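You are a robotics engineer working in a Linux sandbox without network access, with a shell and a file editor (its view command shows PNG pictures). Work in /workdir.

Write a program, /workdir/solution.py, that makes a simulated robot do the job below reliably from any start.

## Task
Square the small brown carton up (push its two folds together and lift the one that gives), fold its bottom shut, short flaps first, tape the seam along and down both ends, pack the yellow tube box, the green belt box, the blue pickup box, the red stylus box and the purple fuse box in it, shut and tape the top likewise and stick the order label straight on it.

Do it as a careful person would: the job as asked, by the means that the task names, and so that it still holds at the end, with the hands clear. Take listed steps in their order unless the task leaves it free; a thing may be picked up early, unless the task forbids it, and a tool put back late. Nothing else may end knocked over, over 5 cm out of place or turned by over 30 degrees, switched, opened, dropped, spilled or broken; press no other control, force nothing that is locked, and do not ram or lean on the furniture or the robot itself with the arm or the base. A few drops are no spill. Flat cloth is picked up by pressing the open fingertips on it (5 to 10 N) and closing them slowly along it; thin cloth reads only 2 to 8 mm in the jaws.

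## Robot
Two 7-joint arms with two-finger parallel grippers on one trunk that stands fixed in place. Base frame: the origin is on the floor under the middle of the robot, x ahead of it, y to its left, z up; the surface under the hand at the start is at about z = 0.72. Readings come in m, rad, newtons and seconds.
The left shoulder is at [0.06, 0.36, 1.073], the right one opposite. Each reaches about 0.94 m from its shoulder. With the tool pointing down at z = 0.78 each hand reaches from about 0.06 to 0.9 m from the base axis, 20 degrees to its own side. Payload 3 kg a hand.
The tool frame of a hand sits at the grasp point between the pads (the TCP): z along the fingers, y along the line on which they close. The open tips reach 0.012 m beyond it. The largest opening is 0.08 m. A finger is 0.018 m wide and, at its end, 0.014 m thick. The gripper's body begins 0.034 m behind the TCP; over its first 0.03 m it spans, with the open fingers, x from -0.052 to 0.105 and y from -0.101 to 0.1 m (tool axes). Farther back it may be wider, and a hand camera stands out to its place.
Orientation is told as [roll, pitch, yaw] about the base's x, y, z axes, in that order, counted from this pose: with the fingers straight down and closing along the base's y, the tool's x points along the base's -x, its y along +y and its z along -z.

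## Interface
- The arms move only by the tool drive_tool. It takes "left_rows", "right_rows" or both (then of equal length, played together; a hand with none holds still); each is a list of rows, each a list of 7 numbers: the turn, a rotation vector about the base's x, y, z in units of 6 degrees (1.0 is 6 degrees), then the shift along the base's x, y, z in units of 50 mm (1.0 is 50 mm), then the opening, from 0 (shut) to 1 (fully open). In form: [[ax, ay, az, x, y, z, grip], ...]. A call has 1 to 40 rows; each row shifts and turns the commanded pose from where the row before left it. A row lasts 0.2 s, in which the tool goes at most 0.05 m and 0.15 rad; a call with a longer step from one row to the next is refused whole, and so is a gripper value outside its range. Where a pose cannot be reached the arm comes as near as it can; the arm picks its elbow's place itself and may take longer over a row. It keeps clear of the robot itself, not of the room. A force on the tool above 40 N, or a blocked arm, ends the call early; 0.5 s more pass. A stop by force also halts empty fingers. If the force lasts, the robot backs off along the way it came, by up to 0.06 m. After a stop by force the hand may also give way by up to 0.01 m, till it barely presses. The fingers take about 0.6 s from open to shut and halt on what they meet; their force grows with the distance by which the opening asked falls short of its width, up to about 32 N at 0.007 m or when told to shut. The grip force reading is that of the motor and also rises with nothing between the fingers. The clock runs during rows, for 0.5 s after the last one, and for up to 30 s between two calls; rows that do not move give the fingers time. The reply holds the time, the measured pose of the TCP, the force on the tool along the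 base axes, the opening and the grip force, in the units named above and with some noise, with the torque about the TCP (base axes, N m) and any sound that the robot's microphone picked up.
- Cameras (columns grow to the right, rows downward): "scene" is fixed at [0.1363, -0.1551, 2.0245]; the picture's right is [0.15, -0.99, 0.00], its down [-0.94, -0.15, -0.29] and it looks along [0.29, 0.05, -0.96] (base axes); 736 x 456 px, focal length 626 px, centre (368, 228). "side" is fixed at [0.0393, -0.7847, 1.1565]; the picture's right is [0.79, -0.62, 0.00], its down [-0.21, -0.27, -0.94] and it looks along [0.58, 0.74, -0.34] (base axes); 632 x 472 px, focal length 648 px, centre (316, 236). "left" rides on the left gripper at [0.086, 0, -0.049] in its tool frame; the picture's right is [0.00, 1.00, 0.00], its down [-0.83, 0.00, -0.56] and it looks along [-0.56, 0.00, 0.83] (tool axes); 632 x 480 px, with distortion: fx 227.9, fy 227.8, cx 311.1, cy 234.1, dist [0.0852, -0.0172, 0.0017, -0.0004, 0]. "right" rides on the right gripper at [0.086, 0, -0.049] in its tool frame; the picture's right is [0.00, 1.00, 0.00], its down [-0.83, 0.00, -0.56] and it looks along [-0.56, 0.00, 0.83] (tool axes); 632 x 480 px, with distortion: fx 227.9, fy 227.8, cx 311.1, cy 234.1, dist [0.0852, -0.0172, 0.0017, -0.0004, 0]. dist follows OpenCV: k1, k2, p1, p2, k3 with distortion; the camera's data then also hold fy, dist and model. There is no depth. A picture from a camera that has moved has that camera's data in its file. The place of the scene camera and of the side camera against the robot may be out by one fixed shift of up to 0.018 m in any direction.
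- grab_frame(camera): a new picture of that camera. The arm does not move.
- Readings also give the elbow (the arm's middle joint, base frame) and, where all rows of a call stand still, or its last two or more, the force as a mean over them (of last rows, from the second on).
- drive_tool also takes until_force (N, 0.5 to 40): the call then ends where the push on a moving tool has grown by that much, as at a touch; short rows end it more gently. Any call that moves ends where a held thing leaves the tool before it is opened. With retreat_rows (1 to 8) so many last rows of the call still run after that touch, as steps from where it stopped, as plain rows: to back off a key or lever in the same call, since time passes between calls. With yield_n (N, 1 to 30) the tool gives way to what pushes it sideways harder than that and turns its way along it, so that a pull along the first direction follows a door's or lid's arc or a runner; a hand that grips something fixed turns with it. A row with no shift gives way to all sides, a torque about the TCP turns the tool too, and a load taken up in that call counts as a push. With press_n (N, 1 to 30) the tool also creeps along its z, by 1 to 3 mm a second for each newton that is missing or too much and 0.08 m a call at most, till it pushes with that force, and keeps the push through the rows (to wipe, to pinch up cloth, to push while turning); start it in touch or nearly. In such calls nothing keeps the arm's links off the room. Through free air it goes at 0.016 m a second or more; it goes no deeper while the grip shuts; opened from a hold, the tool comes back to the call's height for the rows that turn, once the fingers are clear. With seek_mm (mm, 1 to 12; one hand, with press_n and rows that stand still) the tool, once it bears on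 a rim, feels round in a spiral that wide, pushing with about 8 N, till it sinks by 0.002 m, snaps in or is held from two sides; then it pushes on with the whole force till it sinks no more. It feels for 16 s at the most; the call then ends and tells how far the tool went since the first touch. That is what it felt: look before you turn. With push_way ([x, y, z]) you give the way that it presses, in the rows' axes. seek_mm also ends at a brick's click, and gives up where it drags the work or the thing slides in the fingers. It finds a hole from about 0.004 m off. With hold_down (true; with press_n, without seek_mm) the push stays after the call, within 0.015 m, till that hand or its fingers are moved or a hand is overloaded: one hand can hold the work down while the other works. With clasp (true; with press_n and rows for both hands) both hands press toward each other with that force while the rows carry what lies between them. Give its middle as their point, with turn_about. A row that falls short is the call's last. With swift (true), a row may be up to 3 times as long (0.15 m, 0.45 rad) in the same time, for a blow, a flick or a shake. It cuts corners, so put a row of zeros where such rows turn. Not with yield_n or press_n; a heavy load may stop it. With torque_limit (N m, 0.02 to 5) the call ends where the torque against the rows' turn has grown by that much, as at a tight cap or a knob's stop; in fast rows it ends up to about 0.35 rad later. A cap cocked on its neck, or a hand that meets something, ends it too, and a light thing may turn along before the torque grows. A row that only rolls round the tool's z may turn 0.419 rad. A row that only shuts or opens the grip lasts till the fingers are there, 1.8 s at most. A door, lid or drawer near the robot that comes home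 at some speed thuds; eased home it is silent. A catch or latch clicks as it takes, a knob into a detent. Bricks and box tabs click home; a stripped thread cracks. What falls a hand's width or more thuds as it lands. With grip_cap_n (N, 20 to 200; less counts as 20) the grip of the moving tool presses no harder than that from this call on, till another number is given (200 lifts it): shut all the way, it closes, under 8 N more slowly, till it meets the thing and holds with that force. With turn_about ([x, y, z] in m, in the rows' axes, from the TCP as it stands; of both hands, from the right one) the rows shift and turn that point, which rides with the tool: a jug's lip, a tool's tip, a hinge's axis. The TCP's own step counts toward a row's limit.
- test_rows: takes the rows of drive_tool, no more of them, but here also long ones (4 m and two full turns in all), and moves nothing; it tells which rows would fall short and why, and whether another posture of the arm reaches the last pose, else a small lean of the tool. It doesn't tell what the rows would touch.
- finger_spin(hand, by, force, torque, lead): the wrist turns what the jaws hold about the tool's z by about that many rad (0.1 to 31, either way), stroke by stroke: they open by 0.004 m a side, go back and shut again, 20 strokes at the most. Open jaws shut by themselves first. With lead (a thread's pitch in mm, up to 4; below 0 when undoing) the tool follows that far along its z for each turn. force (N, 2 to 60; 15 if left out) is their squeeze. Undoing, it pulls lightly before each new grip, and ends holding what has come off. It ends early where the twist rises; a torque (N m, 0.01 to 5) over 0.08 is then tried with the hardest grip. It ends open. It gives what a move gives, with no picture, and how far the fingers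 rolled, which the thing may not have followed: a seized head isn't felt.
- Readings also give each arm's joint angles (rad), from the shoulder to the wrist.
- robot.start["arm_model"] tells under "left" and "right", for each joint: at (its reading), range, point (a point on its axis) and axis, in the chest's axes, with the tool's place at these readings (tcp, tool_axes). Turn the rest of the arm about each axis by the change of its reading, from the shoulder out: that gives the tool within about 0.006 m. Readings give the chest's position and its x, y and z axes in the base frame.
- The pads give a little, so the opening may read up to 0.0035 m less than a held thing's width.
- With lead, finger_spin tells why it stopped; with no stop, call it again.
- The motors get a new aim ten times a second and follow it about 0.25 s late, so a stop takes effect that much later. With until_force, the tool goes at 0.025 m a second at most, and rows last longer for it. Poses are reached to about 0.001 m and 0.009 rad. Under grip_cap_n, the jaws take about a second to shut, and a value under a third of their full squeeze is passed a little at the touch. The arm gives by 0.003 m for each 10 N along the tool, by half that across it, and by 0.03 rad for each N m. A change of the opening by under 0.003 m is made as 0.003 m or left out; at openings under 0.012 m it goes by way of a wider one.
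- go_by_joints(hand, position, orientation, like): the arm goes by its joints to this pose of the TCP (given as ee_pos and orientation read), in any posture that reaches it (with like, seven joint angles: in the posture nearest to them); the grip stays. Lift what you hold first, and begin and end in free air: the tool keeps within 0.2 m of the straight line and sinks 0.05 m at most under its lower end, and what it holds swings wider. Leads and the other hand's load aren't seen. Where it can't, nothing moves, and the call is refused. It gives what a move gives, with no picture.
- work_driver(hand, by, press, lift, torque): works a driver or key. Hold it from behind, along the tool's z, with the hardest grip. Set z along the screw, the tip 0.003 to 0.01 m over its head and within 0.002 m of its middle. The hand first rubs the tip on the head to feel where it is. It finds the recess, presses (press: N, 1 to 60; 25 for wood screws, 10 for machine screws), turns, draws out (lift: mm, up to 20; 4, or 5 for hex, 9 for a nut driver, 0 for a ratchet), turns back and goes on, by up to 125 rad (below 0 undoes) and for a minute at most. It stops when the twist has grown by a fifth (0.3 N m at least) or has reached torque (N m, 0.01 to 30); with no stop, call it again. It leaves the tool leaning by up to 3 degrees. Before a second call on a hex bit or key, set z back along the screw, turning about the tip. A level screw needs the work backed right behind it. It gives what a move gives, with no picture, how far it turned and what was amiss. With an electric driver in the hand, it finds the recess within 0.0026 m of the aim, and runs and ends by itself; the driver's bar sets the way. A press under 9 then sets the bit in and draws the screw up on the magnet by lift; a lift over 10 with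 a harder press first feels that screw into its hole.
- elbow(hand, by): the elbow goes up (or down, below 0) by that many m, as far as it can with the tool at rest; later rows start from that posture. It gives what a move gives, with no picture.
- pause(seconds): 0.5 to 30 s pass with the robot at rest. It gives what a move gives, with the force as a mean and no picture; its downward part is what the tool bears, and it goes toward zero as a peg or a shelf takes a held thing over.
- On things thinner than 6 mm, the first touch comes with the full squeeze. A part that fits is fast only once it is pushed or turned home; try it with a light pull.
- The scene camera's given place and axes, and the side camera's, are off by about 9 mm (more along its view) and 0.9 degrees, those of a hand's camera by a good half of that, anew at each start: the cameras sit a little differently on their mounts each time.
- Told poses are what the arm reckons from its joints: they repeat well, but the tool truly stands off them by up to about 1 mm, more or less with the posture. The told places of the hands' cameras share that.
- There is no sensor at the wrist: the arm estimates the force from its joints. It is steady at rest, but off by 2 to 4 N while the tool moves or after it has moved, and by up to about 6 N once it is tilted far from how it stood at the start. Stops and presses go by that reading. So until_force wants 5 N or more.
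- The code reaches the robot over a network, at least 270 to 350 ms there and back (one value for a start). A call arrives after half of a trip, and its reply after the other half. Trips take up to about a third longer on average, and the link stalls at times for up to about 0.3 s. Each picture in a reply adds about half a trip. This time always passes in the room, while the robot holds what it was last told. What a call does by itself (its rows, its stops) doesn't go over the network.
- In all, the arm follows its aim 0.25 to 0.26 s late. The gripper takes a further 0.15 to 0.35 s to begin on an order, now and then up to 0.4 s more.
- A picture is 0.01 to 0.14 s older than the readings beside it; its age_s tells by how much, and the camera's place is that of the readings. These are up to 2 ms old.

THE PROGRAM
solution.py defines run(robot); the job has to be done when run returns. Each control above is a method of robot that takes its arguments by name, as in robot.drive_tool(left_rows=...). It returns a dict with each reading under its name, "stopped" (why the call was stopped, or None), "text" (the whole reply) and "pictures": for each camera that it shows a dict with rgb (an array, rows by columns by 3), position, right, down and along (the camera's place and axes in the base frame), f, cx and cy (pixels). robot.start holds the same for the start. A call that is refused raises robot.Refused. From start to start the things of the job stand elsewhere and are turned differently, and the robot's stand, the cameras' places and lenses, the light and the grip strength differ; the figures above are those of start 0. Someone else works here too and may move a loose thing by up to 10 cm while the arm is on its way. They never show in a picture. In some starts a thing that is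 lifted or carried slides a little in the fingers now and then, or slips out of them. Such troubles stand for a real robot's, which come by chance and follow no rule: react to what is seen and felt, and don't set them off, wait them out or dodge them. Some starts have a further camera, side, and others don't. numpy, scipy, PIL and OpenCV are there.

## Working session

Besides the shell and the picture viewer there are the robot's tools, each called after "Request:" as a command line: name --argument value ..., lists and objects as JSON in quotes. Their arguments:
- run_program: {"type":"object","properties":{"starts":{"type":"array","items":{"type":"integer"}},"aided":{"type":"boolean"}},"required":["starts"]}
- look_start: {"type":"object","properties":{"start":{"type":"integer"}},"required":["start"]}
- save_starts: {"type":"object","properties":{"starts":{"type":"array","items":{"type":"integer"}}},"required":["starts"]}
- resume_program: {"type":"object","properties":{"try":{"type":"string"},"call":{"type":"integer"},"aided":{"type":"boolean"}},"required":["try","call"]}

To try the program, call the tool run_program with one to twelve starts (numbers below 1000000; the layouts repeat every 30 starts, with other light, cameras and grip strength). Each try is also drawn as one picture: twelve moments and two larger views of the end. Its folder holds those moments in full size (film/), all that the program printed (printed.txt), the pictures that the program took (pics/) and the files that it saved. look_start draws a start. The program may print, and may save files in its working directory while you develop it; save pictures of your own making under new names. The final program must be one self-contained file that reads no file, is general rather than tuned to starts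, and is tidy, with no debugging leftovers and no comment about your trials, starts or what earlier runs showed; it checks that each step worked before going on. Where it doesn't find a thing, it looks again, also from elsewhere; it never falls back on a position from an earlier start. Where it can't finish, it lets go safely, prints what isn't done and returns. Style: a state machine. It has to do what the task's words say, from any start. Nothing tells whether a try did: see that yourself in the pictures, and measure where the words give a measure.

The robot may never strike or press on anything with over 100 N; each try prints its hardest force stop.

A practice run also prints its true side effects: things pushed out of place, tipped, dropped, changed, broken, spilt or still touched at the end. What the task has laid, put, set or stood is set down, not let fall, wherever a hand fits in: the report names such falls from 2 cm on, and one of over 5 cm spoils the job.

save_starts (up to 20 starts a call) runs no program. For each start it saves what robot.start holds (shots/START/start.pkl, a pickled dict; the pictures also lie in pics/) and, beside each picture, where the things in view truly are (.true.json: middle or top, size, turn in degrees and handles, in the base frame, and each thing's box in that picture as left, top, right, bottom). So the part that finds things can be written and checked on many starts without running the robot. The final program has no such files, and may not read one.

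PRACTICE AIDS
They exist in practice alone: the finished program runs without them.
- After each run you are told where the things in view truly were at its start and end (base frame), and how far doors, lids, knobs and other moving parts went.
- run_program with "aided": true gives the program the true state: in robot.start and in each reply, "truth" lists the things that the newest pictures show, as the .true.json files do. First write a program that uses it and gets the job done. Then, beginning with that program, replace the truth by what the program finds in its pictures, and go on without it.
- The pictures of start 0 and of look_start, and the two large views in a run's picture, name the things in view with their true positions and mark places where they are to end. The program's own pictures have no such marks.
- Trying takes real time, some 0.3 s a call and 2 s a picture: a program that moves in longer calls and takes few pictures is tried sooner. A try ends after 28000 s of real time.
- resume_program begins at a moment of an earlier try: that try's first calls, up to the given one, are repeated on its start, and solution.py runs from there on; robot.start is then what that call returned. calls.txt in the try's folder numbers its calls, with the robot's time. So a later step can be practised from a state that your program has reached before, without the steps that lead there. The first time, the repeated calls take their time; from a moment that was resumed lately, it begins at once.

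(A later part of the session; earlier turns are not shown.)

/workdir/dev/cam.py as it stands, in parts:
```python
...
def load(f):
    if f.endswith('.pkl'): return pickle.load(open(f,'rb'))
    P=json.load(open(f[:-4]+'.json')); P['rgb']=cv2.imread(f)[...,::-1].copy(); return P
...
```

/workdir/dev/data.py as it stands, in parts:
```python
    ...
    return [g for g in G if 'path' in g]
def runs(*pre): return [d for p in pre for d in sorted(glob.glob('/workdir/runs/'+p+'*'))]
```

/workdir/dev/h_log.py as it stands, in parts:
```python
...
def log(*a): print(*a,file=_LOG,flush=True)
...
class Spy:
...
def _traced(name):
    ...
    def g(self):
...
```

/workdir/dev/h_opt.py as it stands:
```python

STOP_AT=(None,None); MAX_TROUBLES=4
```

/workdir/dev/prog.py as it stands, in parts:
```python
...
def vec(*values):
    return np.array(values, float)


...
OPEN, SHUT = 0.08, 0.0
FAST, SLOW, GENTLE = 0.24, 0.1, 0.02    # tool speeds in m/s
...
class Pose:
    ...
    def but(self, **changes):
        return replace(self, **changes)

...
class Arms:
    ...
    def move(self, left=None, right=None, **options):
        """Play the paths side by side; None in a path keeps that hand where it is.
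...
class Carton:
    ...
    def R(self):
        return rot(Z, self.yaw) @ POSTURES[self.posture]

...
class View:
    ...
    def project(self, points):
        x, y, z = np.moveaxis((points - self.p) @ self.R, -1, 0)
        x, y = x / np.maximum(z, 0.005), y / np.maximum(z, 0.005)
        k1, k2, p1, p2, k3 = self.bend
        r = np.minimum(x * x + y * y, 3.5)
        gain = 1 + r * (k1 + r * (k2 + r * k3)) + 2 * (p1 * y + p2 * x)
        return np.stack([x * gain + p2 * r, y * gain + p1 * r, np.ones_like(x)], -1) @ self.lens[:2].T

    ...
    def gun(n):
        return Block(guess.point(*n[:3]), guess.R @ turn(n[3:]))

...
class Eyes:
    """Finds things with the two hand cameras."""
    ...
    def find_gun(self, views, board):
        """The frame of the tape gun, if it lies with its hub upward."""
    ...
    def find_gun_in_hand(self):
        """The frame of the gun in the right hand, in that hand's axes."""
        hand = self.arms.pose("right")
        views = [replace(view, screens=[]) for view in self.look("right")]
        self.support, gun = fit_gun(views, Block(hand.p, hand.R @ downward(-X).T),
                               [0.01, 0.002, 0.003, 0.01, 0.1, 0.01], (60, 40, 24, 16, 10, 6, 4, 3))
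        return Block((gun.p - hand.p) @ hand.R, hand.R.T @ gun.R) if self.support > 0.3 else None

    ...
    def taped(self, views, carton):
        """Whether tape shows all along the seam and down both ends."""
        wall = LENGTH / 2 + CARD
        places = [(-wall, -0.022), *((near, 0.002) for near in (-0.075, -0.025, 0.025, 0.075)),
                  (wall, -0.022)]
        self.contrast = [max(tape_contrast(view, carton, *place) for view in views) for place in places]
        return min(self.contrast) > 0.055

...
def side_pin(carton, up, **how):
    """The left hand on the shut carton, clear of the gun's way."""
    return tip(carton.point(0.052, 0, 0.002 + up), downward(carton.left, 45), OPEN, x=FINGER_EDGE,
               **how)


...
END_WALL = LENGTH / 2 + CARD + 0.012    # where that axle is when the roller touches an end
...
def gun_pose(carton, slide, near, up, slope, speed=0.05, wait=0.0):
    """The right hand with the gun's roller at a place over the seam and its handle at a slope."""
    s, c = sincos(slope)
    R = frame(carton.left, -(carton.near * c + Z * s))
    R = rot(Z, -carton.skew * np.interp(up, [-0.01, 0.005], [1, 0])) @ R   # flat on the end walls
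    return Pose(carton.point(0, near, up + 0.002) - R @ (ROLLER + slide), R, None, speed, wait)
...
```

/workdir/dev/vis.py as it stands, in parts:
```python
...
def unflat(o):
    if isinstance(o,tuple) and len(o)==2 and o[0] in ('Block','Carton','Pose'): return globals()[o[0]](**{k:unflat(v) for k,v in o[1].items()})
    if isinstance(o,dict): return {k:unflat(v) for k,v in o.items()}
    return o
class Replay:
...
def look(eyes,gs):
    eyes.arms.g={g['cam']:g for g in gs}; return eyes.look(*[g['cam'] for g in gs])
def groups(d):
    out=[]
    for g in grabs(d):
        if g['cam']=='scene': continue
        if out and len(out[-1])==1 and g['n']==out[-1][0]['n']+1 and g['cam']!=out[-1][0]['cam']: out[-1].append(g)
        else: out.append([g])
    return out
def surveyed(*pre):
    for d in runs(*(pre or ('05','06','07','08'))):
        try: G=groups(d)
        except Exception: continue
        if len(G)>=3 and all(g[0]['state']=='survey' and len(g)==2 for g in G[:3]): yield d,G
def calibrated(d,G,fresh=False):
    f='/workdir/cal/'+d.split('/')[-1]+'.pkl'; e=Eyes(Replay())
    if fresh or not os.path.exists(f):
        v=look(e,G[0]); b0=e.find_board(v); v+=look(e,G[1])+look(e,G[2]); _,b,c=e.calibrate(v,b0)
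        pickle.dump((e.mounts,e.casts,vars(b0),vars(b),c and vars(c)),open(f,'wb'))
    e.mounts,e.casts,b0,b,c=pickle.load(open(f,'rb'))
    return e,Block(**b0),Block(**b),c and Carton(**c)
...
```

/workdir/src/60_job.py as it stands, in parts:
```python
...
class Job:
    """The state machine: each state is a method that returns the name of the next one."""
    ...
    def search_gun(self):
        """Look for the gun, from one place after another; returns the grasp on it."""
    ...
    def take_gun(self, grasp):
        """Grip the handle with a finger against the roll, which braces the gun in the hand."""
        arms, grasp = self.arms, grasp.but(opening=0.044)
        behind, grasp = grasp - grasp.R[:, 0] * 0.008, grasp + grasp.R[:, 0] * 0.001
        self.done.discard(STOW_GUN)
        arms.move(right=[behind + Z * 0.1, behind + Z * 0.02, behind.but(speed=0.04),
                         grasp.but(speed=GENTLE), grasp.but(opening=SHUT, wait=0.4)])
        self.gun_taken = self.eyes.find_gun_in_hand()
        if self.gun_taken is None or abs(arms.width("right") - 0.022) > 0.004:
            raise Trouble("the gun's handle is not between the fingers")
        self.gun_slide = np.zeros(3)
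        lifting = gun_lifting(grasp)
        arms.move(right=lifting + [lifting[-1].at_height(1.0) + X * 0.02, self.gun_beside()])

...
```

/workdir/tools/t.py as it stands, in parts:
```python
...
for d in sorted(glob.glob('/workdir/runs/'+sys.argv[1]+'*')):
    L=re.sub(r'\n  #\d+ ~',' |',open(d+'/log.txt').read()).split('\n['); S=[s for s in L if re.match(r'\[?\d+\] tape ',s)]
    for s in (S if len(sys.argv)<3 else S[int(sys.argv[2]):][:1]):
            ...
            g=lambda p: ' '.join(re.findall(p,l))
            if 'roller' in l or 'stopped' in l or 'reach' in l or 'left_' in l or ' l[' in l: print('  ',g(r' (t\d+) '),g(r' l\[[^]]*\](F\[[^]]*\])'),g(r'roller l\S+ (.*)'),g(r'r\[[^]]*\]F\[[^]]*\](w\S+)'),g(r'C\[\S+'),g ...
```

```bash
cd /workdir && cat > tools/tt.py <<'EOF'
"""tt.py RUN...: one block per tape attempt"""
import sys,glob,re
for pat in sys.argv[1:]:
  for d in sorted(glob.glob('/workdir/runs/'+pat)):
    L=re.sub(r'\n  #\d+ ~',' |',open(d+'/log.txt').read()).split('\n[')
    for i,s in enumerate(L):
        if not re.match(r'\[?\d+\] tape ',s): continue
        print(d.split('/')[-1],s.split('\n')[0][:60])
        out=[]
        for l in s.split('\n')[1:]:
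            if 'find_gun_in_' in l: out.append('see'+re.findall(r'\[[^]]*\]',l)[-1].replace(' ',''))
            elif 'TROUBLE' in l: out.append(l.strip()[:60])
            m=re.search(r'roller l(\S+) n(\S+) u(\S+) Fn(\S+) Fz(\S+) Tz(\S+)(?: gun(\S+))?',l)
            if m and abs(float(m[1]))<50 and float(m[3])<60:
                c=re.search(r'C\[(\S+?),(\S+?),(\S+?)\]',l)
                out.append('\n    n%.0f u%.0f Fz%.0f T%s %s %s C%s %s'%(float(m[2]),float(m[3]),float(m[5]),m[6],m[7],re.search(r' r\[[^]]*\]F\[[^]]*\]w0.0(\d+)',l)[1],c and ','.join(x[2:] for x in c.groups()),' '.join(re.findall(r'heard: ([a-z, ]*)',l))))
        t=re.search(r'see taped.*?(\[[\d., ]+\])\)',L[i+1]) if i+1<len(L) else None
        print('  ',' '.join(out),'=>',t and t[1])
EOF
python tools/tt.py 064_start1 064_start6 064_start9 064_start3
```

```text
064_start1 8] tape t=114 inverted 0.598 0.034 y90.6 s2 [90 88 90 90]
   see[168.7,34.0,14.0] 
    n-134 u41 Fz2 T-0.03 [27,-18,15] 218 C598,.037,841  see[168.0,33.0,13.6] 
    n-106 u-33 Fz-0 T-0.75 [27,-19,15] 227 C598,.037,841 rip  
    n-50 u14 Fz10 T-0.06 [28,-17,15] 218 C598,.037,841 rip  
    n40 u14 Fz13 T0.09 [29,-17,15] 218 C597,.037,841 rip  
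    n124 u-11 Fz1 T0.16 [28,-17,15] 218 C598,.037,841 rip  
    n110 u-59 Fz0 T0.37 [30,-16,15] 227 C598,.037,841  
    n118 u-63 Fz1 T0.07 [30,-16,15] 227 C598,.037,841  => [8.6, 43.4, 44.5, 44.1, 40.8, 0.7]
064_start1 10] tape t=187 inverted 0.600 0.032 y90.9 s4 [90 90 90 91]
   see[168.6,33.9,13.8] 
    n-136 u40 Fz1 T-0.09 [27,-18,15] 218 C599,.037,841  see[168.3,32.6,12.5] 
    n-109 u-33 Fz0 T-0.59 [27,-19,16] 224 C599,.038,841 rip  
    n-53 u18 Fz23 T0.01 [32,-18,12] 218 C599,.038,841 rip, rip  
    n37 u17 Fz27 T0.00 [32,-17,12] 218 C598,.037,841 rip  
    n122 u-12 Fz2 T0.23 [35,-18,12] 218 C598,.038,841 rip, rip  
    n107 u-57 Fz1 T0.63 [38,-13,12] 244 C599,.038,841 rip  
    n119 u-62 Fz5 T0.46 [38,-14,13] 239 C602,.038,841  => [9.4, 43.2, 43.6, 43.1, 41.3, 19.6]
064_start1 34] tape t=691 upright 0.608 0.025 y88.9 s-3 [89 90 90 92]
   see[168.6,34.1,13.7] 
    n-136 u40 Fz0 T0.07 [27,-18,14] 218 C612,.046,775  see[168.2,33.5,12.4] 
    n-107 u-32 Fz0 T-0.62 [33,-20,14] 228 C612,.046,775 rip  
    n-51 u19 Fz22 T-0.04 [34,-17,15] 218 C612,.046,775 snap, rip, rip  
    n40 u19 Fz25 T0.20 [34,-18,15] 218 C611,.046,775 rip  TROUBLE a pose was out of reach => None
064_start1 37] tape t=768 upright 0.610 0.023 y89.3 s-2 [86 90 70 86]
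   see[168.9,34.1,11.2] 
    n-136 u41 Fz1 T-0.02 [27,-17,14] 218 C612,.046,775  see[168.8,33.0,12.2] 
    n-107 u-33 Fz1 T-0.72 [26,-19,15] 225 C612,.046,775 rip, snap, rip  
    n-51 u13 Fz10 T-0.06 [28,-17,14] 218 C612,.046,775 snap, rip, rip  
    n40 u13 Fz12 T0.05 [28,-18,15] 218 C612,.046,775 rip  
    n122 u-12 Fz1 T0.06 [28,-18,14] 218 C612,.046,775 rip  
    n108 u-59 Fz2 T0.72 [30,-16,14] 23 C612,.046,775  
    n117 u-63 Fz0 T0.01 [30,-15,15] 23 C612,.046,775  => [11.1, 39.2, 43.9, 42.1, 41.8, 1.0]
064_start1 39] tape t=849 upright 0.610 0.023 y89.4 s-2 [86 85 88 86]
   see[168.6,34.5,12.1] 
    n-137 u42 Fz1 T-0.09 [27,-17,15] 218 C613,.046,775  see[168.8,33.2,13.5] 
    n-107 u-31 Fz1 T-0.86 [27,-19,15] 225 C613,.046,775 rip, rip, snap, rip  
    n-51 u13 Fz10 T0.02 [28,-18,14] 218 C613,.046,775 rip  
    n40 u13 Fz10 T-0.16 [28,-18,15] 218 C613,.046,775 rip  
    n123 u-11 Fz1 T-0.00 [28,-17,15] 218 C613,.046,775 rip  
    n108 u-58 Fz2 T0.52 [30,-16,15] 228 C613,.046,775  
    n117 u-62 Fz1 T0.17 [30,-15,16] 23 C613,.046,775  => [11.6, 38.9, 43.5, 41.0, 40.9, 1.5]
064_start6 8] tape t=115 inverted 0.599 -0.107 y91.2 s3 [90 89 90 90]
   see[167.6,34.1,16.2] 
    n-136 u42 Fz-3 T0.23 [27,-18,14] 22 C598,.178,841  see[169.2,33.3,4.7] see[167.7,34.5,16.0] 
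    n-134 u42 Fz-4 T0.19 [27,-17,16] 22 C598,.178,841  see[168.4,34.7,5.4] see[168.2,33.3,15.5] 
    n-135 u42 Fz-3 T0.18 [28,-18,14] 22 C598,.178,841  see[167.9,33.6,4.6] 
    n-108 u-33 Fz-5 T-0.47 [27,-18,15] 222 C597,.178,842 rip  
    n-50 u13 Fz5 T0.18 [28,-18,15] 22 C597,.178,841 rip, rip  
    n40 u13 Fz7 T0.57 [27,-18,15] 22 C597,.178,841 rip  
    n122 u-10 Fz-4 T0.40 [28,-17,14] 22 C597,.179,841 rip  
    n108 u-57 Fz-2 T0.76 [30,-15,14] 231 C597,.179,841 rip  
    n117 u-62 Fz-4 T0.37 [30,-15,14] 231 C597,.179,841  => [9.2, 43.5, 44.4, 40.4, 38.4, 21.1]
064_start6 29] tape t=610 upright 0.612 -0.121 y92.9 s-3 [88 90 83 91]
   see[168.6,33.8,12.0] 
    n-134 u42 Fz-3 T0.20 [27,-18,15] 22 C619,.19,775  see[170.6,33.2,0.9] see[167.5,34.4,15.9] 
    n-134 u42 Fz-3 T0.16 [27,-17,14] 22 C619,.19,775  see[170.0,34.4,2.4] see[167.7,33.7,16.5] 
    n-134 u42 Fz-4 T0.23 [27,-17,15] 22 C619,.19,775  see[171.2,34.0,3.1] 
    n-107 u-32 Fz-6 T-0.67 [26,-19,15] 227 C619,.19,775 rip  
    n-48 u11 Fz-4 T0.19 [27,-17,16] 22 C619,.19,775  
    n41 u10 Fz-0 T0.31 [28,-17,15] 22 C619,.19,775 snap, rip  
    n124 u-11 Fz-3 T0.40 [29,-18,15] 22 C619,.19,775 rip  
    n110 u-58 Fz-2 T0.75 [29,-17,15] 22 C619,.19,775 rip, snap, rip  
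    n118 u-62 Fz-4 T0.43 [29,-17,15] 222 C62,.19,775  => [1.9, 0.7, 0.8, 1.8, 38.5, 25.8]
064_start6 31] tape t=750 upright 0.613 -0.122 y93.4 s-2 [86 84 92 91]
   see[168.4,33.0,14.9] 
    n-136 u41 Fz-4 T0.28 [27,-17,14] 22 C62,.191,775  see[168.2,34.6,4.6] see[168.4,33.8,15.5] 
    n-136 u41 Fz-3 T0.15 [27,-17,15] 22 C62,.191,775  see[170.3,33.9,2.0] see[167.5,34.6,15.7] 
    n-136 u41 Fz-4 T0.25 [27,-18,15] 22 C621,.191,775  see[170.3,34.4,1.6] 
    n-107 u-33 Fz-5 T-0.72 [27,-19,16] 224 C621,.191,775 rip  
    n-50 u11 Fz0 T0.31 [28,-17,15] 22 C621,.191,775  
    n41 u11 Fz5 T0.44 [28,-18,14] 22 C621,.191,775 snap, rip  
    n124 u-10 Fz-2 T0.48 [28,-18,15] 22 C621,.191,775 rip  
    n110 u-58 Fz-1 T0.72 [29,-16,14] 224 C621,.192,775 rip, snap, rip  
    n118 u-62 Fz-3 T0.14 [29,-16,15] 224 C621,.192,775  => [1.8, 0.7, 1.1, 1.7, 39.2, 25.4]
064_start9 12] tape t=165 inverted 0.503 -0.114 y112.6 s2 [90 88 87 90]
   see[168.1,33.0,15.6] 
    n-136 u40 Fz-4 T0.24 [27,-16,15] 218 C527,.18,841  see[168.6,34.4,2.5] see[168.5,33.0,16.3] 
    n-135 u41 Fz-4 T0.20 [28,-17,15] 218 C527,.18,841  see[169.5,34.2,1.8] see[169.4,33.2,15.9] 
    n-136 u41 Fz-4 T0.18 [29,-17,15] 218 C527,.18,841  see[170.2,33.6,1.9] 
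    n-108 u-33 Fz-7 T-0.56 [29,-18,15] 224 C527,.18,842 rip  
    n-52 u14 Fz5 T0.39 [29,-17,15] 218 C527,.18,841 rip, rip  
    n40 u14 Fz11 T0.21 [30,-17,15] 218 C527,.181,841 rip, rip  
    n123 u-12 Fz-4 T0.54 [29,-17,15] 218 C527,.181,841 rip  
    n109 u-58 Fz-3 T1.09 [29,-15,15] 225 C528,.181,841  
    n119 u-63 Fz-2 T0.57 [29,-17,15] 218 C528,.18,841  => [9.4, 48.2, 48.1, 41.4, 2.1, 0.7]
064_start9 14] tape t=311 inverted 0.504 -0.114 y113.4 s4 [89 88 91 92]
   see[167.6,34.4,17.7] 
    n-135 u41 Fz-5 T0.18 [28,-17,15] 218 C528,.181,841  see[168.4,34.7,4.5] see[169.3,34.1,15.1] 
    n-134 u41 Fz-5 T0.14 [29,-17,15] 218 C528,.181,841  see[170.3,34.9,3.5] see[168.8,33.2,16.4] 
    n-136 u42 Fz-5 T0.28 [28,-17,16] 218 C528,.181,841  see[169.0,34.5,3.1] 
    n-107 u-33 Fz-6 T-0.34 [28,-18,16] 223 C528,.181,842 rip  
    n-51 u14 Fz6 T0.29 [29,-17,16] 218 C528,.181,841 rip, rip  
    n40 u14 Fz8 T0.53 [29,-17,15] 218 C528,.182,841 rip  
    n123 u-10 Fz-5 T0.29 [28,-17,16] 218 C528,.182,841 rip  
    n109 u-57 Fz-4 T0.91 [29,-15,16] 227 C528,.182,841 rip  
    n119 u-62 Fz-2 T0.44 [29,-16,16] 223 C528,.181,841  => [8.0, 48.2, 47.6, 42.2, 36.8, 8.8]
064_start9 31] tape t=706 upright 0.507 -0.116 y112.9 s-3 [89 90 89 90]
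   see[168.1,33.0,16.5] 
    n-137 u41 Fz-4 T0.35 [27,-17,15] 218 C537,.178,775  see[169.5,35.0,-0.2] see[168.4,34.3,16.9] 
    n-137 u42 Fz-6 T0.21 [29,-17,15] 218 C538,.178,775  see[170.5,35.9,2.9] see[167.9,34.4,17.0] 
    n-136 u42 Fz-6 T0.34 [28,-17,15] 218 C538,.178,775  see[169.2,34.8,2.9] 
    n-107 u-32 Fz-5 T-0.36 [27,-18,15] 224 C538,.178,775 rip, rip, snap, rip  
    n-51 u13 Fz1 T0.35 [28,-17,15] 218 C537,.178,775 rip, rip  
    n40 u13 Fz7 T0.39 [29,-18,15] 218 C537,.178,775 rip  
    n123 u-11 Fz-4 T0.38 [29,-17,15] 218 C538,.178,775 rip  
    n108 u-58 Fz-4 T0.82 [29,-16,15] 225 C538,.178,775 rip, rip, snap, rip  
    n118 u-62 Fz-4 T0.65 [29,-16,15] 218 C538,.178,775  => [15.0, 48.0, 47.9, 41.6, 36.8, 28.6]
064_start3 12] tape t=180 inverted 0.440 0.034 y124.8 s2 [90 89 89 90]
   see[168.6,34.1,18.0] 
    n-136 u42 Fz-4 T0.05 [27,-17,15] 219 C478,.025,841  see[171.8,33.5,6.9] see[169.4,33.9,17.1] 
    n-135 u42 Fz-2 T-0.07 [27,-17,18] 219 C478,.025,841  see[171.9,33.6,18.0] 
    n-107 u-32 Fz-4 T-0.71 [27,-18,17] 225 C478,.025,842 rip  
    n-49 u11 Fz1 T0.13 [28,-17,17] 219 C478,.025,841 rip, rip  
    n40 u11 Fz3 T0.22 [28,-17,17] 219 C478,.024,841 rip  
    n123 u-10 Fz-2 T0.28 [28,-17,17] 219 C478,.024,841 rip  
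    n110 u-57 Fz-1 T0.50 [29,-17,18] 223 C478,.024,841 rip  
    n117 u-62 Fz-3 T0.15 [28,-18,17] 219 C478,.024,841  => [13.0, 42.8, 39.8, 35.1, 27.1, 25.7]
064_start3 32] tape t=617 upright 0.393 0.041 y123.0 s-3 [90 90 90 90]
   see[169.1,33.4,18.2] 
    n-136 u42 Fz-2 T0.05 [27,-17,15] 219 C434,.015,775  see[171.4,34.0,5.7] see[168.5,34.3,18.2] 
    n-135 u42 Fz-2 T0.02 [28,-17,15] 219 C435,.015,775  see[172.0,33.5,5.6] see[169.0,33.9,17.8] 
    n-136 u42 Fz-2 T0.05 [26,-17,18] 219 C435,.015,775  see[171.4,34.2,16.0] 
    n-106 u-31 Fz-3 T-0.55 [26,-18,17] 225 C435,.015,775 rip, rip, snap, rip  
    n-50 u11 Fz-0 T0.08 [28,-17,17] 219 C435,.015,775 rip  
    n40 u11 Fz2 T0.26 [28,-17,17] 219 C435,.015,775 snap, rip, rip  
    n124 u-11 Fz-3 T0.29 [32,-17,16] 219 C435,.015,775 rip  
    n110 u-58 Fz-2 T0.87 [34,-16,16] 228 C435,.015,775 rip, snap, rip  
    n120 u-62 Fz-0 T0.43 [33,-17,16] 221 C435,.015,775 snap  TROUBLE a move was refused: it found no way there; nothing m => None
064_start3 35] tape t=790 upright 0.395 0.041 y123.7 s-2 [86 84 93 91]
   see[169.4,35.0,12.8] 
    n-136 u41 Fz-2 T0.13 [32,-17,16] 219 C436,.015,775  see[177.1,33.7,6.9] see[169.0,33.5,17.7] 
    n-136 u42 Fz-3 T-0.05 [28,-17,19] 219 C436,.015,775  see[171.1,33.8,15.7] 
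    n-107 u-32 Fz-2 T-0.51 [28,-18,18] 223 C436,.015,775 rip, snap, rip  
    n-51 u12 Fz3 T0.20 [29,-17,18] 219 C436,.015,775 rip, rip  
    n40 u12 Fz7 T0.11 [28,-17,18] 219 C436,.015,775 rip  
    n124 u-10 Fz-2 T0.42 [28,-17,18] 219 C436,.015,775 rip  
    n110 u-57 Fz-2 T0.58 [29,-16,19] 223 C436,.015,775 rip, rip, snap, rip  
    n118 u-62 Fz-2 T0.06 [29,-17,19] 219 C436,.015,775 snap  TROUBLE a move was refused: it found no way there; nothing m => None
```

```bash
cd /workdir && cat dev/vis.py dev/v_tape0.py tools/it.py; ls runs/064_start1/pics | head -8
```

```text
"""Replays recorded pictures through the program's Eyes."""
import sys,os,pickle,time,glob; sys.path.insert(0,'/workdir')
from dev.data import *
exec(open('/workdir/dev/prog.py').read()); exec(open('/workdir/dev/h_truth.py').read().split('class TrueEyes')[0])
def unflat(o):
    if isinstance(o,tuple) and len(o)==2 and o[0] in ('Block','Carton','Pose'): return globals()[o[0]](**{k:unflat(v) for k,v in o[1].items()})
    if isinstance(o,dict): return {k:unflat(v) for k,v in o.items()}
    return o
class Replay:
    def __init__(s): s.robot=s; s.g={}
    def grab_frame(s,camera): return {'pictures':{camera:pic(s.g[camera]['path'])}}
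    def pose(s,h): return unflat(next(iter(s.g.values()))['aim'])[h]
    def width(s,h): return s.pose(h).opening or 0.02
def look(eyes,gs):
    eyes.arms.g={g['cam']:g for g in gs}; return eyes.look(*[g['cam'] for g in gs])
def groups(d):
    out=[]
    for g in grabs(d):
        if g['cam']=='scene': continue
        if out and len(out[-1])==1 and g['n']==out[-1][0]['n']+1 and g['cam']!=out[-1][0]['cam']: out[-1].append(g)
        else: out.append([g])
    return out
def surveyed(*pre):
    for d in runs(*(pre or ('05','06','07','08'))):
        try: G=groups(d)
        except Exception: continue
        if len(G)>=3 and all(g[0]['state']=='survey' and len(g)==2 for g in G[:3]): yield d,G
def calibrated(d,G,fresh=False):
    f='/workdir/cal/'+d.split('/')[-1]+'.pkl'; e=Eyes(Replay())
    if fresh or not os.path.exists(f):
        v=look(e,G[0]); b0=e.find_board(v); v+=look(e,G[1])+look(e,G[2]); _,b,c=e.calibrate(v,b0)
        pickle.dump((e.mounts,e.casts,vars(b0),vars(b),c and vars(c)),open(f,'wb'))
    e.mounts,e.casts,b0,b,c=pickle.load(open(f,'rb'))
    return e,Block(**b0),Block(**b),c and Carton(**c)
def draw(view,g,solids,color=(0,255,255),free=True,im=None,scale=1):
    if im is None: im=cv2.resize(cv2.imread(g['path']),None,fx=scale,fy=scale,interpolation=cv2.INTER_CUBIC)
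    for p in contours(view,solids,free=free)[1]: cv2.circle(im,tuple(((p+0.5)*scale*8).astype(int).tolist()),6,color,-1,cv2.LINE_AA,3)
    return im
from tools.mont import mont
exec(open('/workdir/dev/vis.py').read())
def unrolled(c,lefts):
    s=np.arange(-0.16,0.1601,0.001); n=np.clip(s,-0.1035,0.1035); up=np.where(np.abs(s)>0.1035,0.1035-np.abs(s),0)+0.002
    along=azimuth(c.yaw-c.skew)
    return c.point()+n[:,None,None]*c.near+up[:,None,None]*Z+lefts[:,None]*along, s
ims=[]
for d in runs(*sys.argv[1:]):
    try: G=groups(d)
    except Exception: continue
    e=Eyes(Replay()); sv=[x for x in surveyed(d.split('/')[-1]) if x[0]==d]
    if sv: e=calibrated(*sv[0])[0]
    for gs in G:
        if gs[0]['state']!='inspect_tape': continue
        V=look(e,gs); c=e.find_carton(V,unflat(gs[0]["carton"]),None); c.flaps=(90,)*4; P,s=unrolled(c,np.arange(-0.06,0.0601,0.001)); cols=[]
        for v,g in zip(V,gs):
            px=v.project(P).astype(np.float32); im=cv2.remap(cv2.imread(g['path']),px,None,cv2.INTER_LINEAR); ch=(sample(v.yellow,px)+sample(v.warm,px)); ch=np.clip((ch-np.median(ch[100:220,:25]))*250+80,0,255).astype(np.uint8)
            cols.append(np.hstack([np.clip(im*1.4,0,255).astype(np.uint8),cv2.cvtColor(ch,cv2.COLOR_GRAY2BGR)]))
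        o=np.where((s<0)[:,None,None],cols[0],cols[1]).copy(); cv2.putText(o,d.split('/')[-1].replace('start','')+':'+gs[0]['path'][-12:-9],(2,160),0,0.45,(0,255,0)); ims.append(o)
print(len(ims)); mont(ims,'/workdir/v/a.png',8,0.98)
"""it.py RUN: crops of the inspect_tape pictures"""
import sys,glob,pickle,cv2,numpy as np
sys.path.insert(0,'/workdir'); from tools.mont import mont
ims=[]
for d in sorted(glob.glob('/workdir/runs/'+sys.argv[1]+'*')):
    G=pickle.load(open(d+'/grabs.pkl','rb')); P=sorted(p for p in glob.glob(d+'/pics/*.png') if '/000_' not in p)
    for g,p in zip(G,P):
        if g['state']=='inspect_tape' and g['cam']!='scene':
            i=cv2.imread(p)[150:370,215:435].astype(float); i=np.clip(i*150/np.percentile(i,80),0,255).astype(np.uint8); i=cv2.resize(i,None,fx=1.3,fy=1.3,interpolation=cv2.INTER_CUBIC)
            cv2.putText(i,d.split('_')[-1]+' '+p.split('/')[-1][:-4],(3,14),0,0.5,(0,255,255),1); ims.append(i)
mont(ims,'/workdir/v/a.png',min(6,len(ims)))
000_left.json
000_left.png
000_right.json
000_right.png
000_scene.json
000_scene.png
000_side.json
000_side.png
```

```bash
cd /workdir && export OMP_NUM_THREADS=1 && python - <<'EOF'
import re
s=open('dev/vis.py').read()
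s+='''
def eyes_of(d):
    S=pickle.load(open(d+'/states.pkl','rb')); e=Eyes(Replay()); e.fits=[]; vars(e).update(unflat(S[-1]['eyes'])); return e,unflat(S[-1]['board'])
'''
open('dev/vis.py','w').write(s)
s=open('dev/v_tape0.py').read()
s=s.replace("""    e=Eyes(Replay()); sv=[x for x in surveyed(d.split('/')[-1]) if x[0]==d]
    if sv: e=calibrated(*sv[0])[0]
""","""    e,board=eyes_of(d)
""").replace(',None); c.flaps',',board); c.flaps').replace("im*1.4,0,255).astype(np.uint8),cv2.cvtColor(ch,cv2.COLOR_GRAY2BGR)]","im*1.4,0,255).astype(np.uint8)]").replace("8,0.98","12,1.2")
open('dev/v_tape0.py','w').write(s)
EOF
cat dev/data.py | head -30; time python dev/v_tape0.py 064
```

```text
"""Recorded pictures with the truth at that time."""
import sys,glob,pickle,json,cv2,numpy as np
def pic(p):
    P=json.load(open(p[:-4]+'.json')); P['rgb']=cv2.imread(p)[...,::-1].copy(); return P
def grabs(d):
    G=pickle.load(open(d+'/grabs.pkl','rb')); P=sorted(p for p in glob.glob(d+'/pics/*.png') if '/000_' not in p)
    for g,p in zip(G,P): g['path']=p; assert p.endswith(g['cam']+'.png'),(p,g['cam'])
    return [g for g in G if 'path' in g]
def runs(*pre): return [d for p in pre for d in sorted(glob.glob('/workdir/runs/'+p+'*'))]
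23
real	0m28.928s
user	0m28.693s
sys	0m0.094s
```

View /workdir/v/a.png

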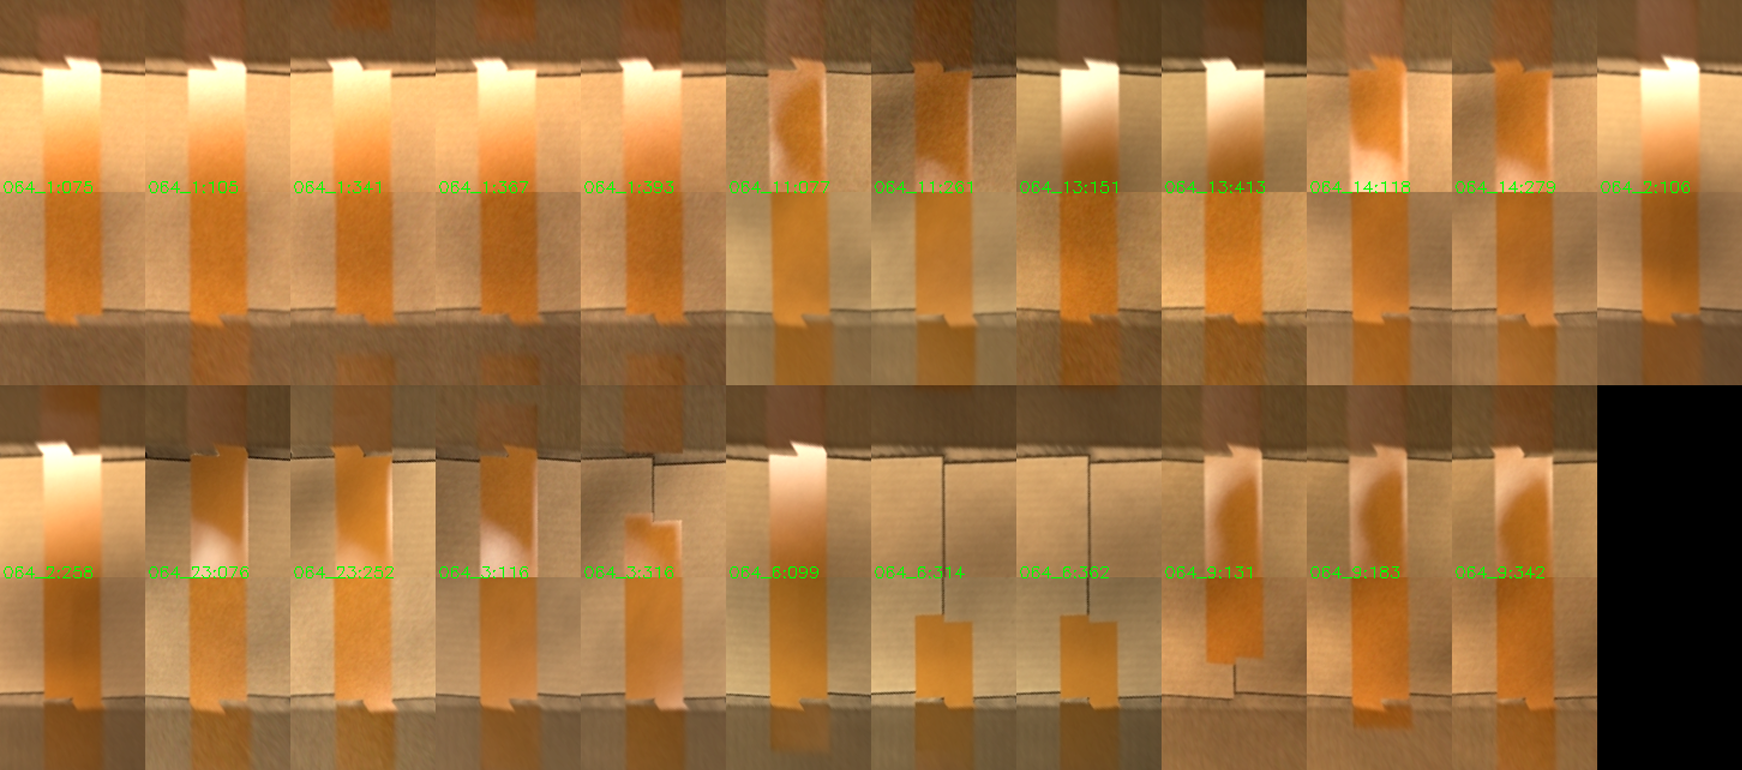

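```bash
cd /workdir && export OMP_NUM_THREADS=1 && cat > /tmp/g.py <<'EOF'
exec(open('/workdir/dev/vis.py').read())
d='/workdir/runs/064_start1'; e,board=eyes_of(d); G=groups(d)
gs=[g for g in G if g[0]['state']=='tape']
V=look(e,gs[0]); gun=e.find_gun(V,board)
ims=[]
for z in (0.0,-0.015):
    xs,ys=np.meshgrid(np.arange(-0.23,0.14,0.0004),np.arange(0.08,-0.12,-0.0004))
    P=gun.p+np.stack([xs,ys,np.full_like(xs,z+0.01)],-1)@gun.R.T
    im=cv2.remap(cv2.imread(gs[0][0]['path']),V[0].project(P).astype(np.float32),None,cv2.INTER_CUBIC)
    def px(x,y): return (int((x+0.23)/0.0004),int((0.08-y)/0.0004))
    cv2.circle(im,px(-0.17,0.0345),30,(0,255,0),1); cv2.circle(im,px(0,0),5,(0,255,0),1)
    ims.append(im)
ims+= [cv2.imread(gs[1][0]['path']),cv2.imread(gs[2][0]['path'])]
o=np.zeros((1000,925+632,3),np.uint8); o[:500,:925]=ims[0][:500,:925]; o[500:,:925]=ims[1][:500,:925]; o[:480,925:]=ims[2]; o[500:980,925:]=ims[3]
cv2.imwrite('/workdir/v/a.png',o)
EOF
python /tmp/g.py
```

```text
(no output)
```

View /workdir/v/a.png

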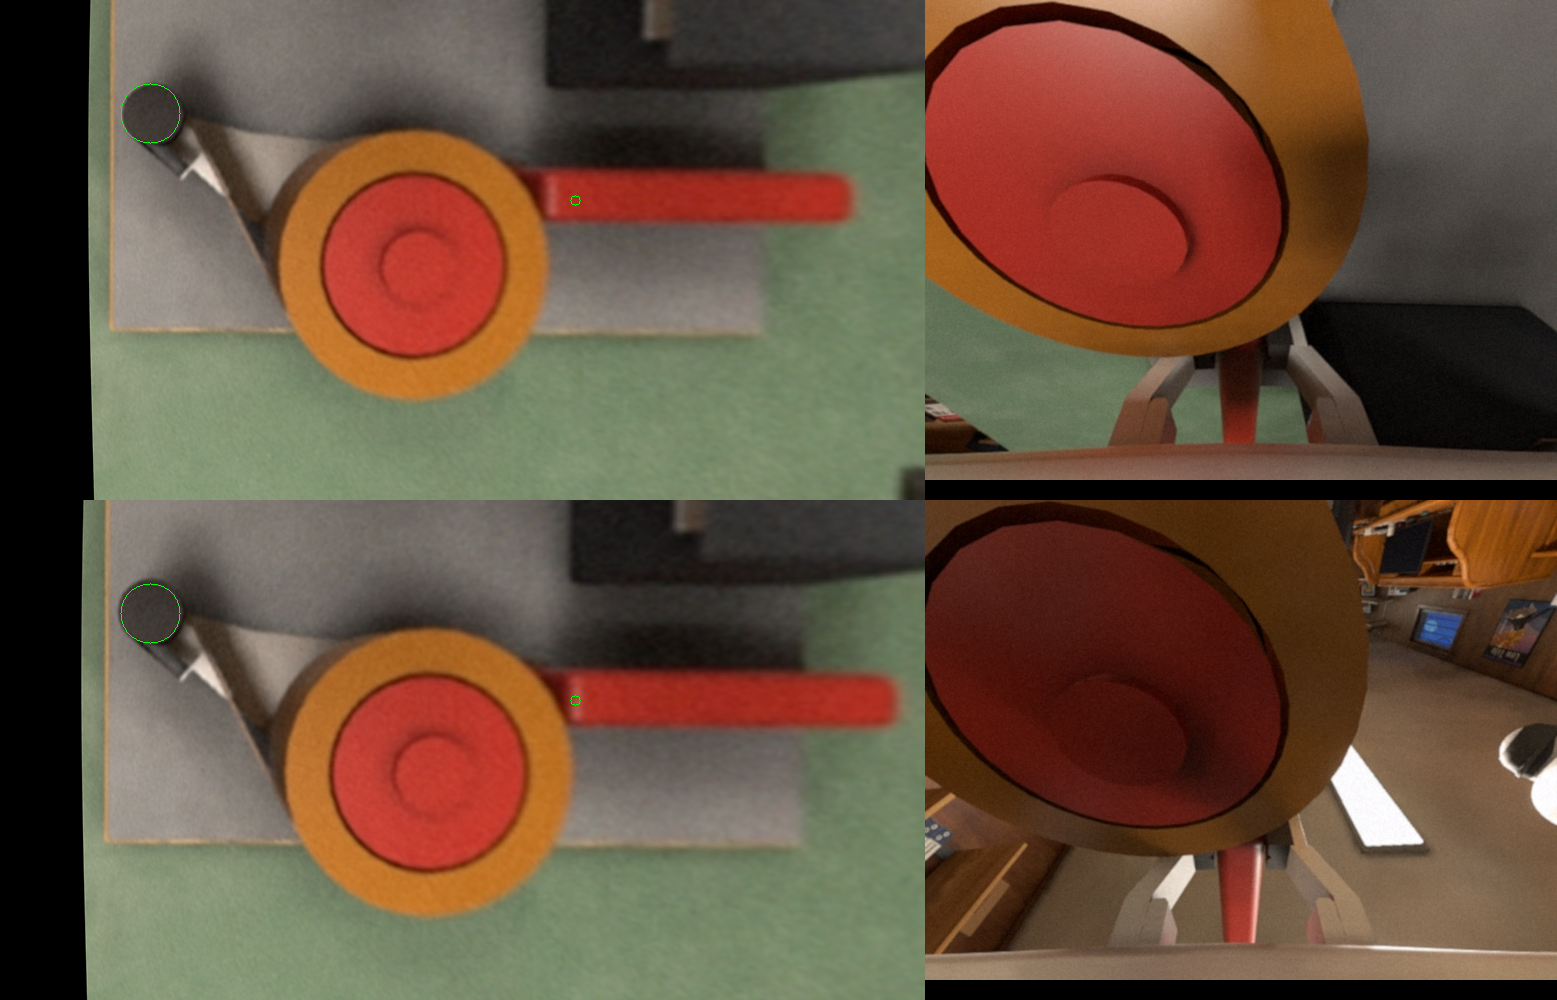

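```bash
cd /workdir && cat build.sh && cat > dev/h_t2.py <<'EOF'


def _tape(self):
    arms, carton = self.arms, self.carton
    def at(*place, side=0.0, **how): return gun_pose(carton, vec(0,0,0), *place, **how)+carton.left*side
    def go(*p): arms.move(right=list(p))
    self.take_gun(self.search_gun())
    go(at(-0.135, 0.04, 97, speed=FAST, wait=0.2)); self.eyes.find_gun_in_hand()
    log('EXP far wall')
    go(at(-0.127, -0.03, 97, speed=0.12), at(-0.122, -0.064, 97, speed=SLOW,wait=0.4))
    for k,p in enumerate(np.arange(0,0.0141,0.002)): go(at(p-END_WALL,-0.064+0.006*k,97,speed=GENTLE,wait=0.2))
    wall=0.014-END_WALL
    go(at(wall, -0.008, 97), at(-0.105, 0.016, 97), at(-0.088, 0.016, 88),at(-0.085, 0.009, 87, speed=GENTLE), at(-0.05, 0.009, 86))
    pin = arms.aim["left"].but(opening=OPEN)
    arms.move([pin + Z * 0.05, pin + Z * 0.07 + carton.left * 0.14, side_pin(carton, 0.05) + carton.left * 0.04, None, side_pin(carton, 0.01, speed=SLOW), side_pin(carton, -0.006, speed=GENTLE)],[None, None, None, at(0.04, 0.0085, 85, speed=SLOW)])
    def near_wall(slope,u0,press):
        log('EXP near wall',slope,u0,press)
        go(at(0.097, 0.008, 82), at(0.112, 0.009, 72), at(0.125, 0.002, 52, speed=SLOW), at(0.123, -0.012, slope, speed=SLOW, wait=0.4))
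        go(at(END_WALL-press,u0,slope,speed=GENTLE,wait=0.2))
        for u in (-0.028,-0.038,-0.048,-0.057): go(at(END_WALL-press,u,slope,speed=0.03,wait=0.2))
        go(at(0.114, -0.061, 44), at(0.118, -0.064, 53, wait=0.4))
        go(at(0.16, -0.045, 55, speed=0.15), at(0.16, 0.1, 80, speed=0.15))
    def restart(n=0.04):
        go(at(n,0.04,85,speed=FAST),at(n,0.016,85,wait=0.2)); go(at(n,0.0085,85,speed=GENTLE,wait=0.2))
    near_wall(30,-0.02,0.009)
    restart(); near_wall(30,-0.012,0.009)
    restart(); near_wall(20,-0.02,0.009)
    restart(); near_wall(30,-0.02,0.015)
    log('EXP force')
    go(at(-0.085,0.04,85,speed=FAST),at(-0.085,0.016,85,wait=0.4))
    for k in range(11): go(at(-0.085+0.015*k,0.014-0.0006*k,85,speed=0.05,wait=0.2))
    for k in range(2): go(at(0.08+0.01*k,0.009,85,speed=0.05,wait=0.2))
    go(at(0.09,0.1,85,speed=0.15))
    log('EXP side')
    go(at(-0.085,0.04,85,side=-0.024,speed=FAST),at(-0.085,0.016,85,side=-0.024,wait=0.4))
    for k in range(11): go(at(-0.085+0.015*k,0.0085,85,side=-0.024+0.002*k,speed=0.05,wait=0.2))
    go(at(0.09,0.1,85,speed=0.15))
    raise SystemExit
Job.tape=_tape; _traced('tape')
EOF
./build.sh dev/h_log.py dev/h_cmp.py dev/h_opt.py dev/h_t2.py
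```

```text
#!/bin/bash
# build.sh [dev hook files...] -> solution.py ; prog.py is always the plain program
cd /workdir; cat src/[0-6]*.py > dev/prog.py; cat dev/prog.py "$@" > solution.py; python3 -m py_compile solution.py
```

Request:
run_program --starts '[1,6]' --aided true

```text
start 1: the program ran to its end; ended at 325 s after 126 calls; force stops 1, the hardest at 40 N; side effects: sc carton back bottom is still touched; sc gun is still touched; picture: runs/065_start1/film.png
truly, at the start (base frame, m): small brown carton middle [0.635, 0.118, 0.732], turned -90.0 degrees; yellow tube box middle [0.857, 0.286, 0.742], turned 63.0 degrees; small brown carton inside top [0.598, 0.117, 0.801], turned -90.0 degrees; green belt box middle [0.705, 0.305, 0.741], turned -90.0 degrees; blue pickup box middle [0.538, 0.398, 0.745], turned 97.0 degrees; red stylus box middle [0.62, 0.27, 0.743], turned -90.0 degrees; purple fuse box middle [0.562, 0.3, 0.741], turned -116.0 degrees; order label middle [0.723, -0.208, 0.805], turned -90.0 degrees; small brown carton back bottom flap middle [0.557, -0.017, 0.74], turned to 0.0 degrees (shut 90.0, open 0.0); small brown carton right bottom flap middle [0.561, -0.05, 0.734], turned to -0.0 degrees (shut 90.0, open 0.0); small brown carton back wall middle [0.635, -0.017, 0.74], turned to 178.0 degrees (shut 90.0, open 0.0); small brown carton front bottom flap middle [0.557, 0.118, 0.732], turned to 0.0 degrees (shut 90.0, open 0.0); small brown carton left bottom flap middle [0.561, 0.15, 0.738], turned to 0.0 degrees (shut 90.0, open 0.0); packing job board middle [0.66, 0.0, 0.725], turned -90.0 degrees; small brown carton back top flap middle [0.713, -0.017, 0.74], turned to 0.0 degrees (shut 90.0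, open 0.0); small brown carton left wall middle [0.635, 0.15, 0.738], turned to 2.0 degrees (shut 90.0, open 0.0)
truly, at the end (base frame, m): small brown carton middle [0.6, -0.041, 0.841], turned 2.0 degrees; yellow tube box middle [0.858, 0.287, 0.742], turned 65.0 degrees; small brown carton inside top [0.597, 0.029, 0.879], turned 2.0 degrees; green belt box middle [0.705, 0.305, 0.741], turned -90.0 degrees; blue pickup box middle [0.538, 0.4, 0.744], turned 93.0 degrees; red stylus box middle [0.62, 0.27, 0.743], turned -90.0 degrees; purple fuse box middle [0.562, 0.3, 0.741], turned -116.0 degrees; order label middle [0.723, -0.208, 0.805], turned -90.0 degrees; small brown carton back bottom flap middle [0.603, 0.064, 0.884], turned to 90.3 degrees (shut 90.0, open 0.0); small brown carton back wall middle [0.602, 0.098, 0.841], turned to 92.9 degrees (shut 90.0, open 0.0); red tape gun middle [0.551, 0.029, 1.126], turned -6.0 degrees; small brown carton right bottom flap middle [0.668, 0.032, 0.881], turned to 90.0 degrees (shut 90.0, open 0.0); small brown carton left bottom flap middle [0.533, 0.025, 0.881], turned to 90.0 degrees (shut 90.0, open 0.0); small brown carton front bottom flap middle [0.599, -0.006, 0.884], turned to 90.4 degrees (shut 90.0, open 0.0); small brown carton right wall middle [0.702, 0.032, 0.841], turned to 87.1 degrees (shut 90.0, open 0.0); small brown carton left wall middle [0.499, 0.025, 0.841], turned to 87.1 degrees (shut 90.0, open 0.0)
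truly, parts that move: small brown carton back bottom flap turns from 90 (shut) to 0 (open) degrees: 0 at the start, -1.5 to 90.3 on the way, 90.3 at the end; small brown carton right bottom flap turns from 90 (shut) to 0 (open) degrees: -0 at the start, -0 to 90.1 on the way, 90 at the end; small brown carton back wall turns from 90 (shut) to 0 (open) degrees: 178 at the start, 52.2 to 178 on the way, 92.9 at the end; small brown carton front bottom flap turns from 90 (shut) to 0 (open) degrees: 0 at the start, 0 to 90.4 on the way, 90.4 at the end; small brown carton left bottom flap turns from 90 (shut) to 0 (open) degrees: 0 at the start, 0 to 90.1 on the way, 90 at the end; small brown carton back top flap turns from 90 (shut) to 0 (open) degrees: 0 at the start, 0 to 0.5 on the way, 0.5 at the end; small brown carton left wall turns from 90 (shut) to 0 (open) degrees: 2 at the start, 2 to 127.8 on the way, 87.1 at the end; small brown carton left top flap turns from 90 (shut) to 0 (open) degrees: 0 at the start, 0 to 0 on the way, -0 at the end
In 'square': stopped in row 3 (right hand): the force on the tool passed its limit at 40 N (the readings are from after the stop); the commanded pose is now the measured one

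start 6: the program ran to its end; ended at 303 s after 118 calls; force stops 0; side effects: sc carton back bottom is still touched; sc gun is still touched; picture: runs/065_start6/film.png
truly, at the start (base frame, m): small brown carton middle [0.635, -0.082, 0.732], turned -90.0 degrees; yellow tube box middle [0.854, 0.085, 0.742], turned 112.0 degrees; small brown carton inside top [0.598, -0.083, 0.801], turned -90.0 degrees; green belt box middle [0.705, 0.105, 0.741], turned -90.0 degrees; blue pickup box middle [0.819, 0.2, 0.745], turned 20.0 degrees; red stylus box middle [0.62, 0.07, 0.743], turned -90.0 degrees; purple fuse box middle [0.554, 0.093, 0.741], turned 40.0 degrees; order label middle [0.723, -0.408, 0.805], turned -90.0 degrees; small brown carton back wall middle [0.635, -0.217, 0.74], turned to 178.0 degrees (shut 90.0, open 0.0); small brown carton back bottom flap middle [0.557, -0.217, 0.74], turned to 0.0 degrees (shut 90.0, open 0.0); small brown carton right bottom flap middle [0.561, -0.25, 0.734], turned to -0.0 degrees (shut 90.0, open 0.0); small brown carton back top flap middle [0.713, -0.217, 0.74], turned to 0.0 degrees (shut 90.0, open 0.0); packing job board middle [0.66, -0.2, 0.725], turned -90.0 degrees; small brown carton front bottom flap middle [0.557, -0.082, 0.732], turned to 0.0 degrees (shut 90.0, open 0.0); small brown carton left wall middle [0.635, -0.05, 0.738], turned to 2.0 degrees (shut 90.0, open 0.0); small brown carton front top flap middle [0.713, -0.082, 0.732], turned to 0.0 degrees (shut 90.0, open 0.0)
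truly, at the end (base frame, m): small brown carton middle [0.595, -0.181, 0.841], turned 0.0 degrees; yellow tube box middle [0.855, 0.085, 0.742], turned 110.0 degrees; small brown carton inside top [0.595, -0.112, 0.879], turned 0.0 degrees; green belt box middle [0.705, 0.105, 0.741], turned -90.0 degrees; blue pickup box middle [0.819, 0.201, 0.744], turned 19.0 degrees; red stylus box middle [0.62, 0.07, 0.743], turned -90.0 degrees; purple fuse box middle [0.554, 0.093, 0.741], turned 40.0 degrees; order label middle [0.723, -0.408, 0.805], turned -90.0 degrees; small brown carton back bottom flap middle [0.601, -0.077, 0.884], turned to 90.4 degrees (shut 90.0, open 0.0); small brown carton back wall middle [0.601, -0.043, 0.841], turned to 92.8 degrees (shut 90.0, open 0.0); red tape gun middle [0.549, -0.109, 1.126], turned -9.0 degrees; small brown carton right bottom flap middle [0.665, -0.11, 0.881], turned to 90.0 degrees (shut 90.0, open 0.0); small brown carton left bottom flap middle [0.53, -0.114, 0.881], turned to 90.0 degrees (shut 90.0, open 0.0); small brown carton front bottom flap middle [0.595, -0.147, 0.884], turned to 90.4 degrees (shut 90.0, open 0.0); small brown carton left wall middle [0.496, -0.112, 0.841], turned to 87.2 degrees (shut 90.0, open 0.0); small brown carton back top flap middle [0.601, -0.043, 0.764], turned to 0.1 degrees (shut 90.0, open 0.0)
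truly, parts that move: small brown carton back wall turns from 90 (shut) to 0 (open) degrees: 178 at the start, 55 to 178 on the way, 92.8 at the end; small brown carton back bottom flap turns from 90 (shut) to 0 (open) degrees: 0 at the start, -1.5 to 90.4 on the way, 90.4 at the end; small brown carton right bottom flap turns from 90 (shut) to 0 (open) degrees: -0 at the start, -0 to 90.9 on the way, 90 at the end; small brown carton back top flap turns from 90 (shut) to 0 (open) degrees: 0 at the start, 0 to 1.3 on the way, 0.1 at the end; small brown carton front bottom flap turns from 90 (shut) to 0 (open) degrees: 0 at the start, 0 to 90.4 on the way, 90.4 at the end; small brown carton left wall turns from 90 (shut) to 0 (open) degrees: 2 at the start, 2 to 125 on the way, 87.2 at the end; small brown carton front top flap turns from 90 (shut) to 0 (open) degrees: 0 at the start, 0 to 1.6 on the way, 1.3 at the end; small brown carton left bottom flap turns from 90 (shut) to 0 (open) degrees: 0 at the start, 0 to 90.6 on the way, 90 at the end
```

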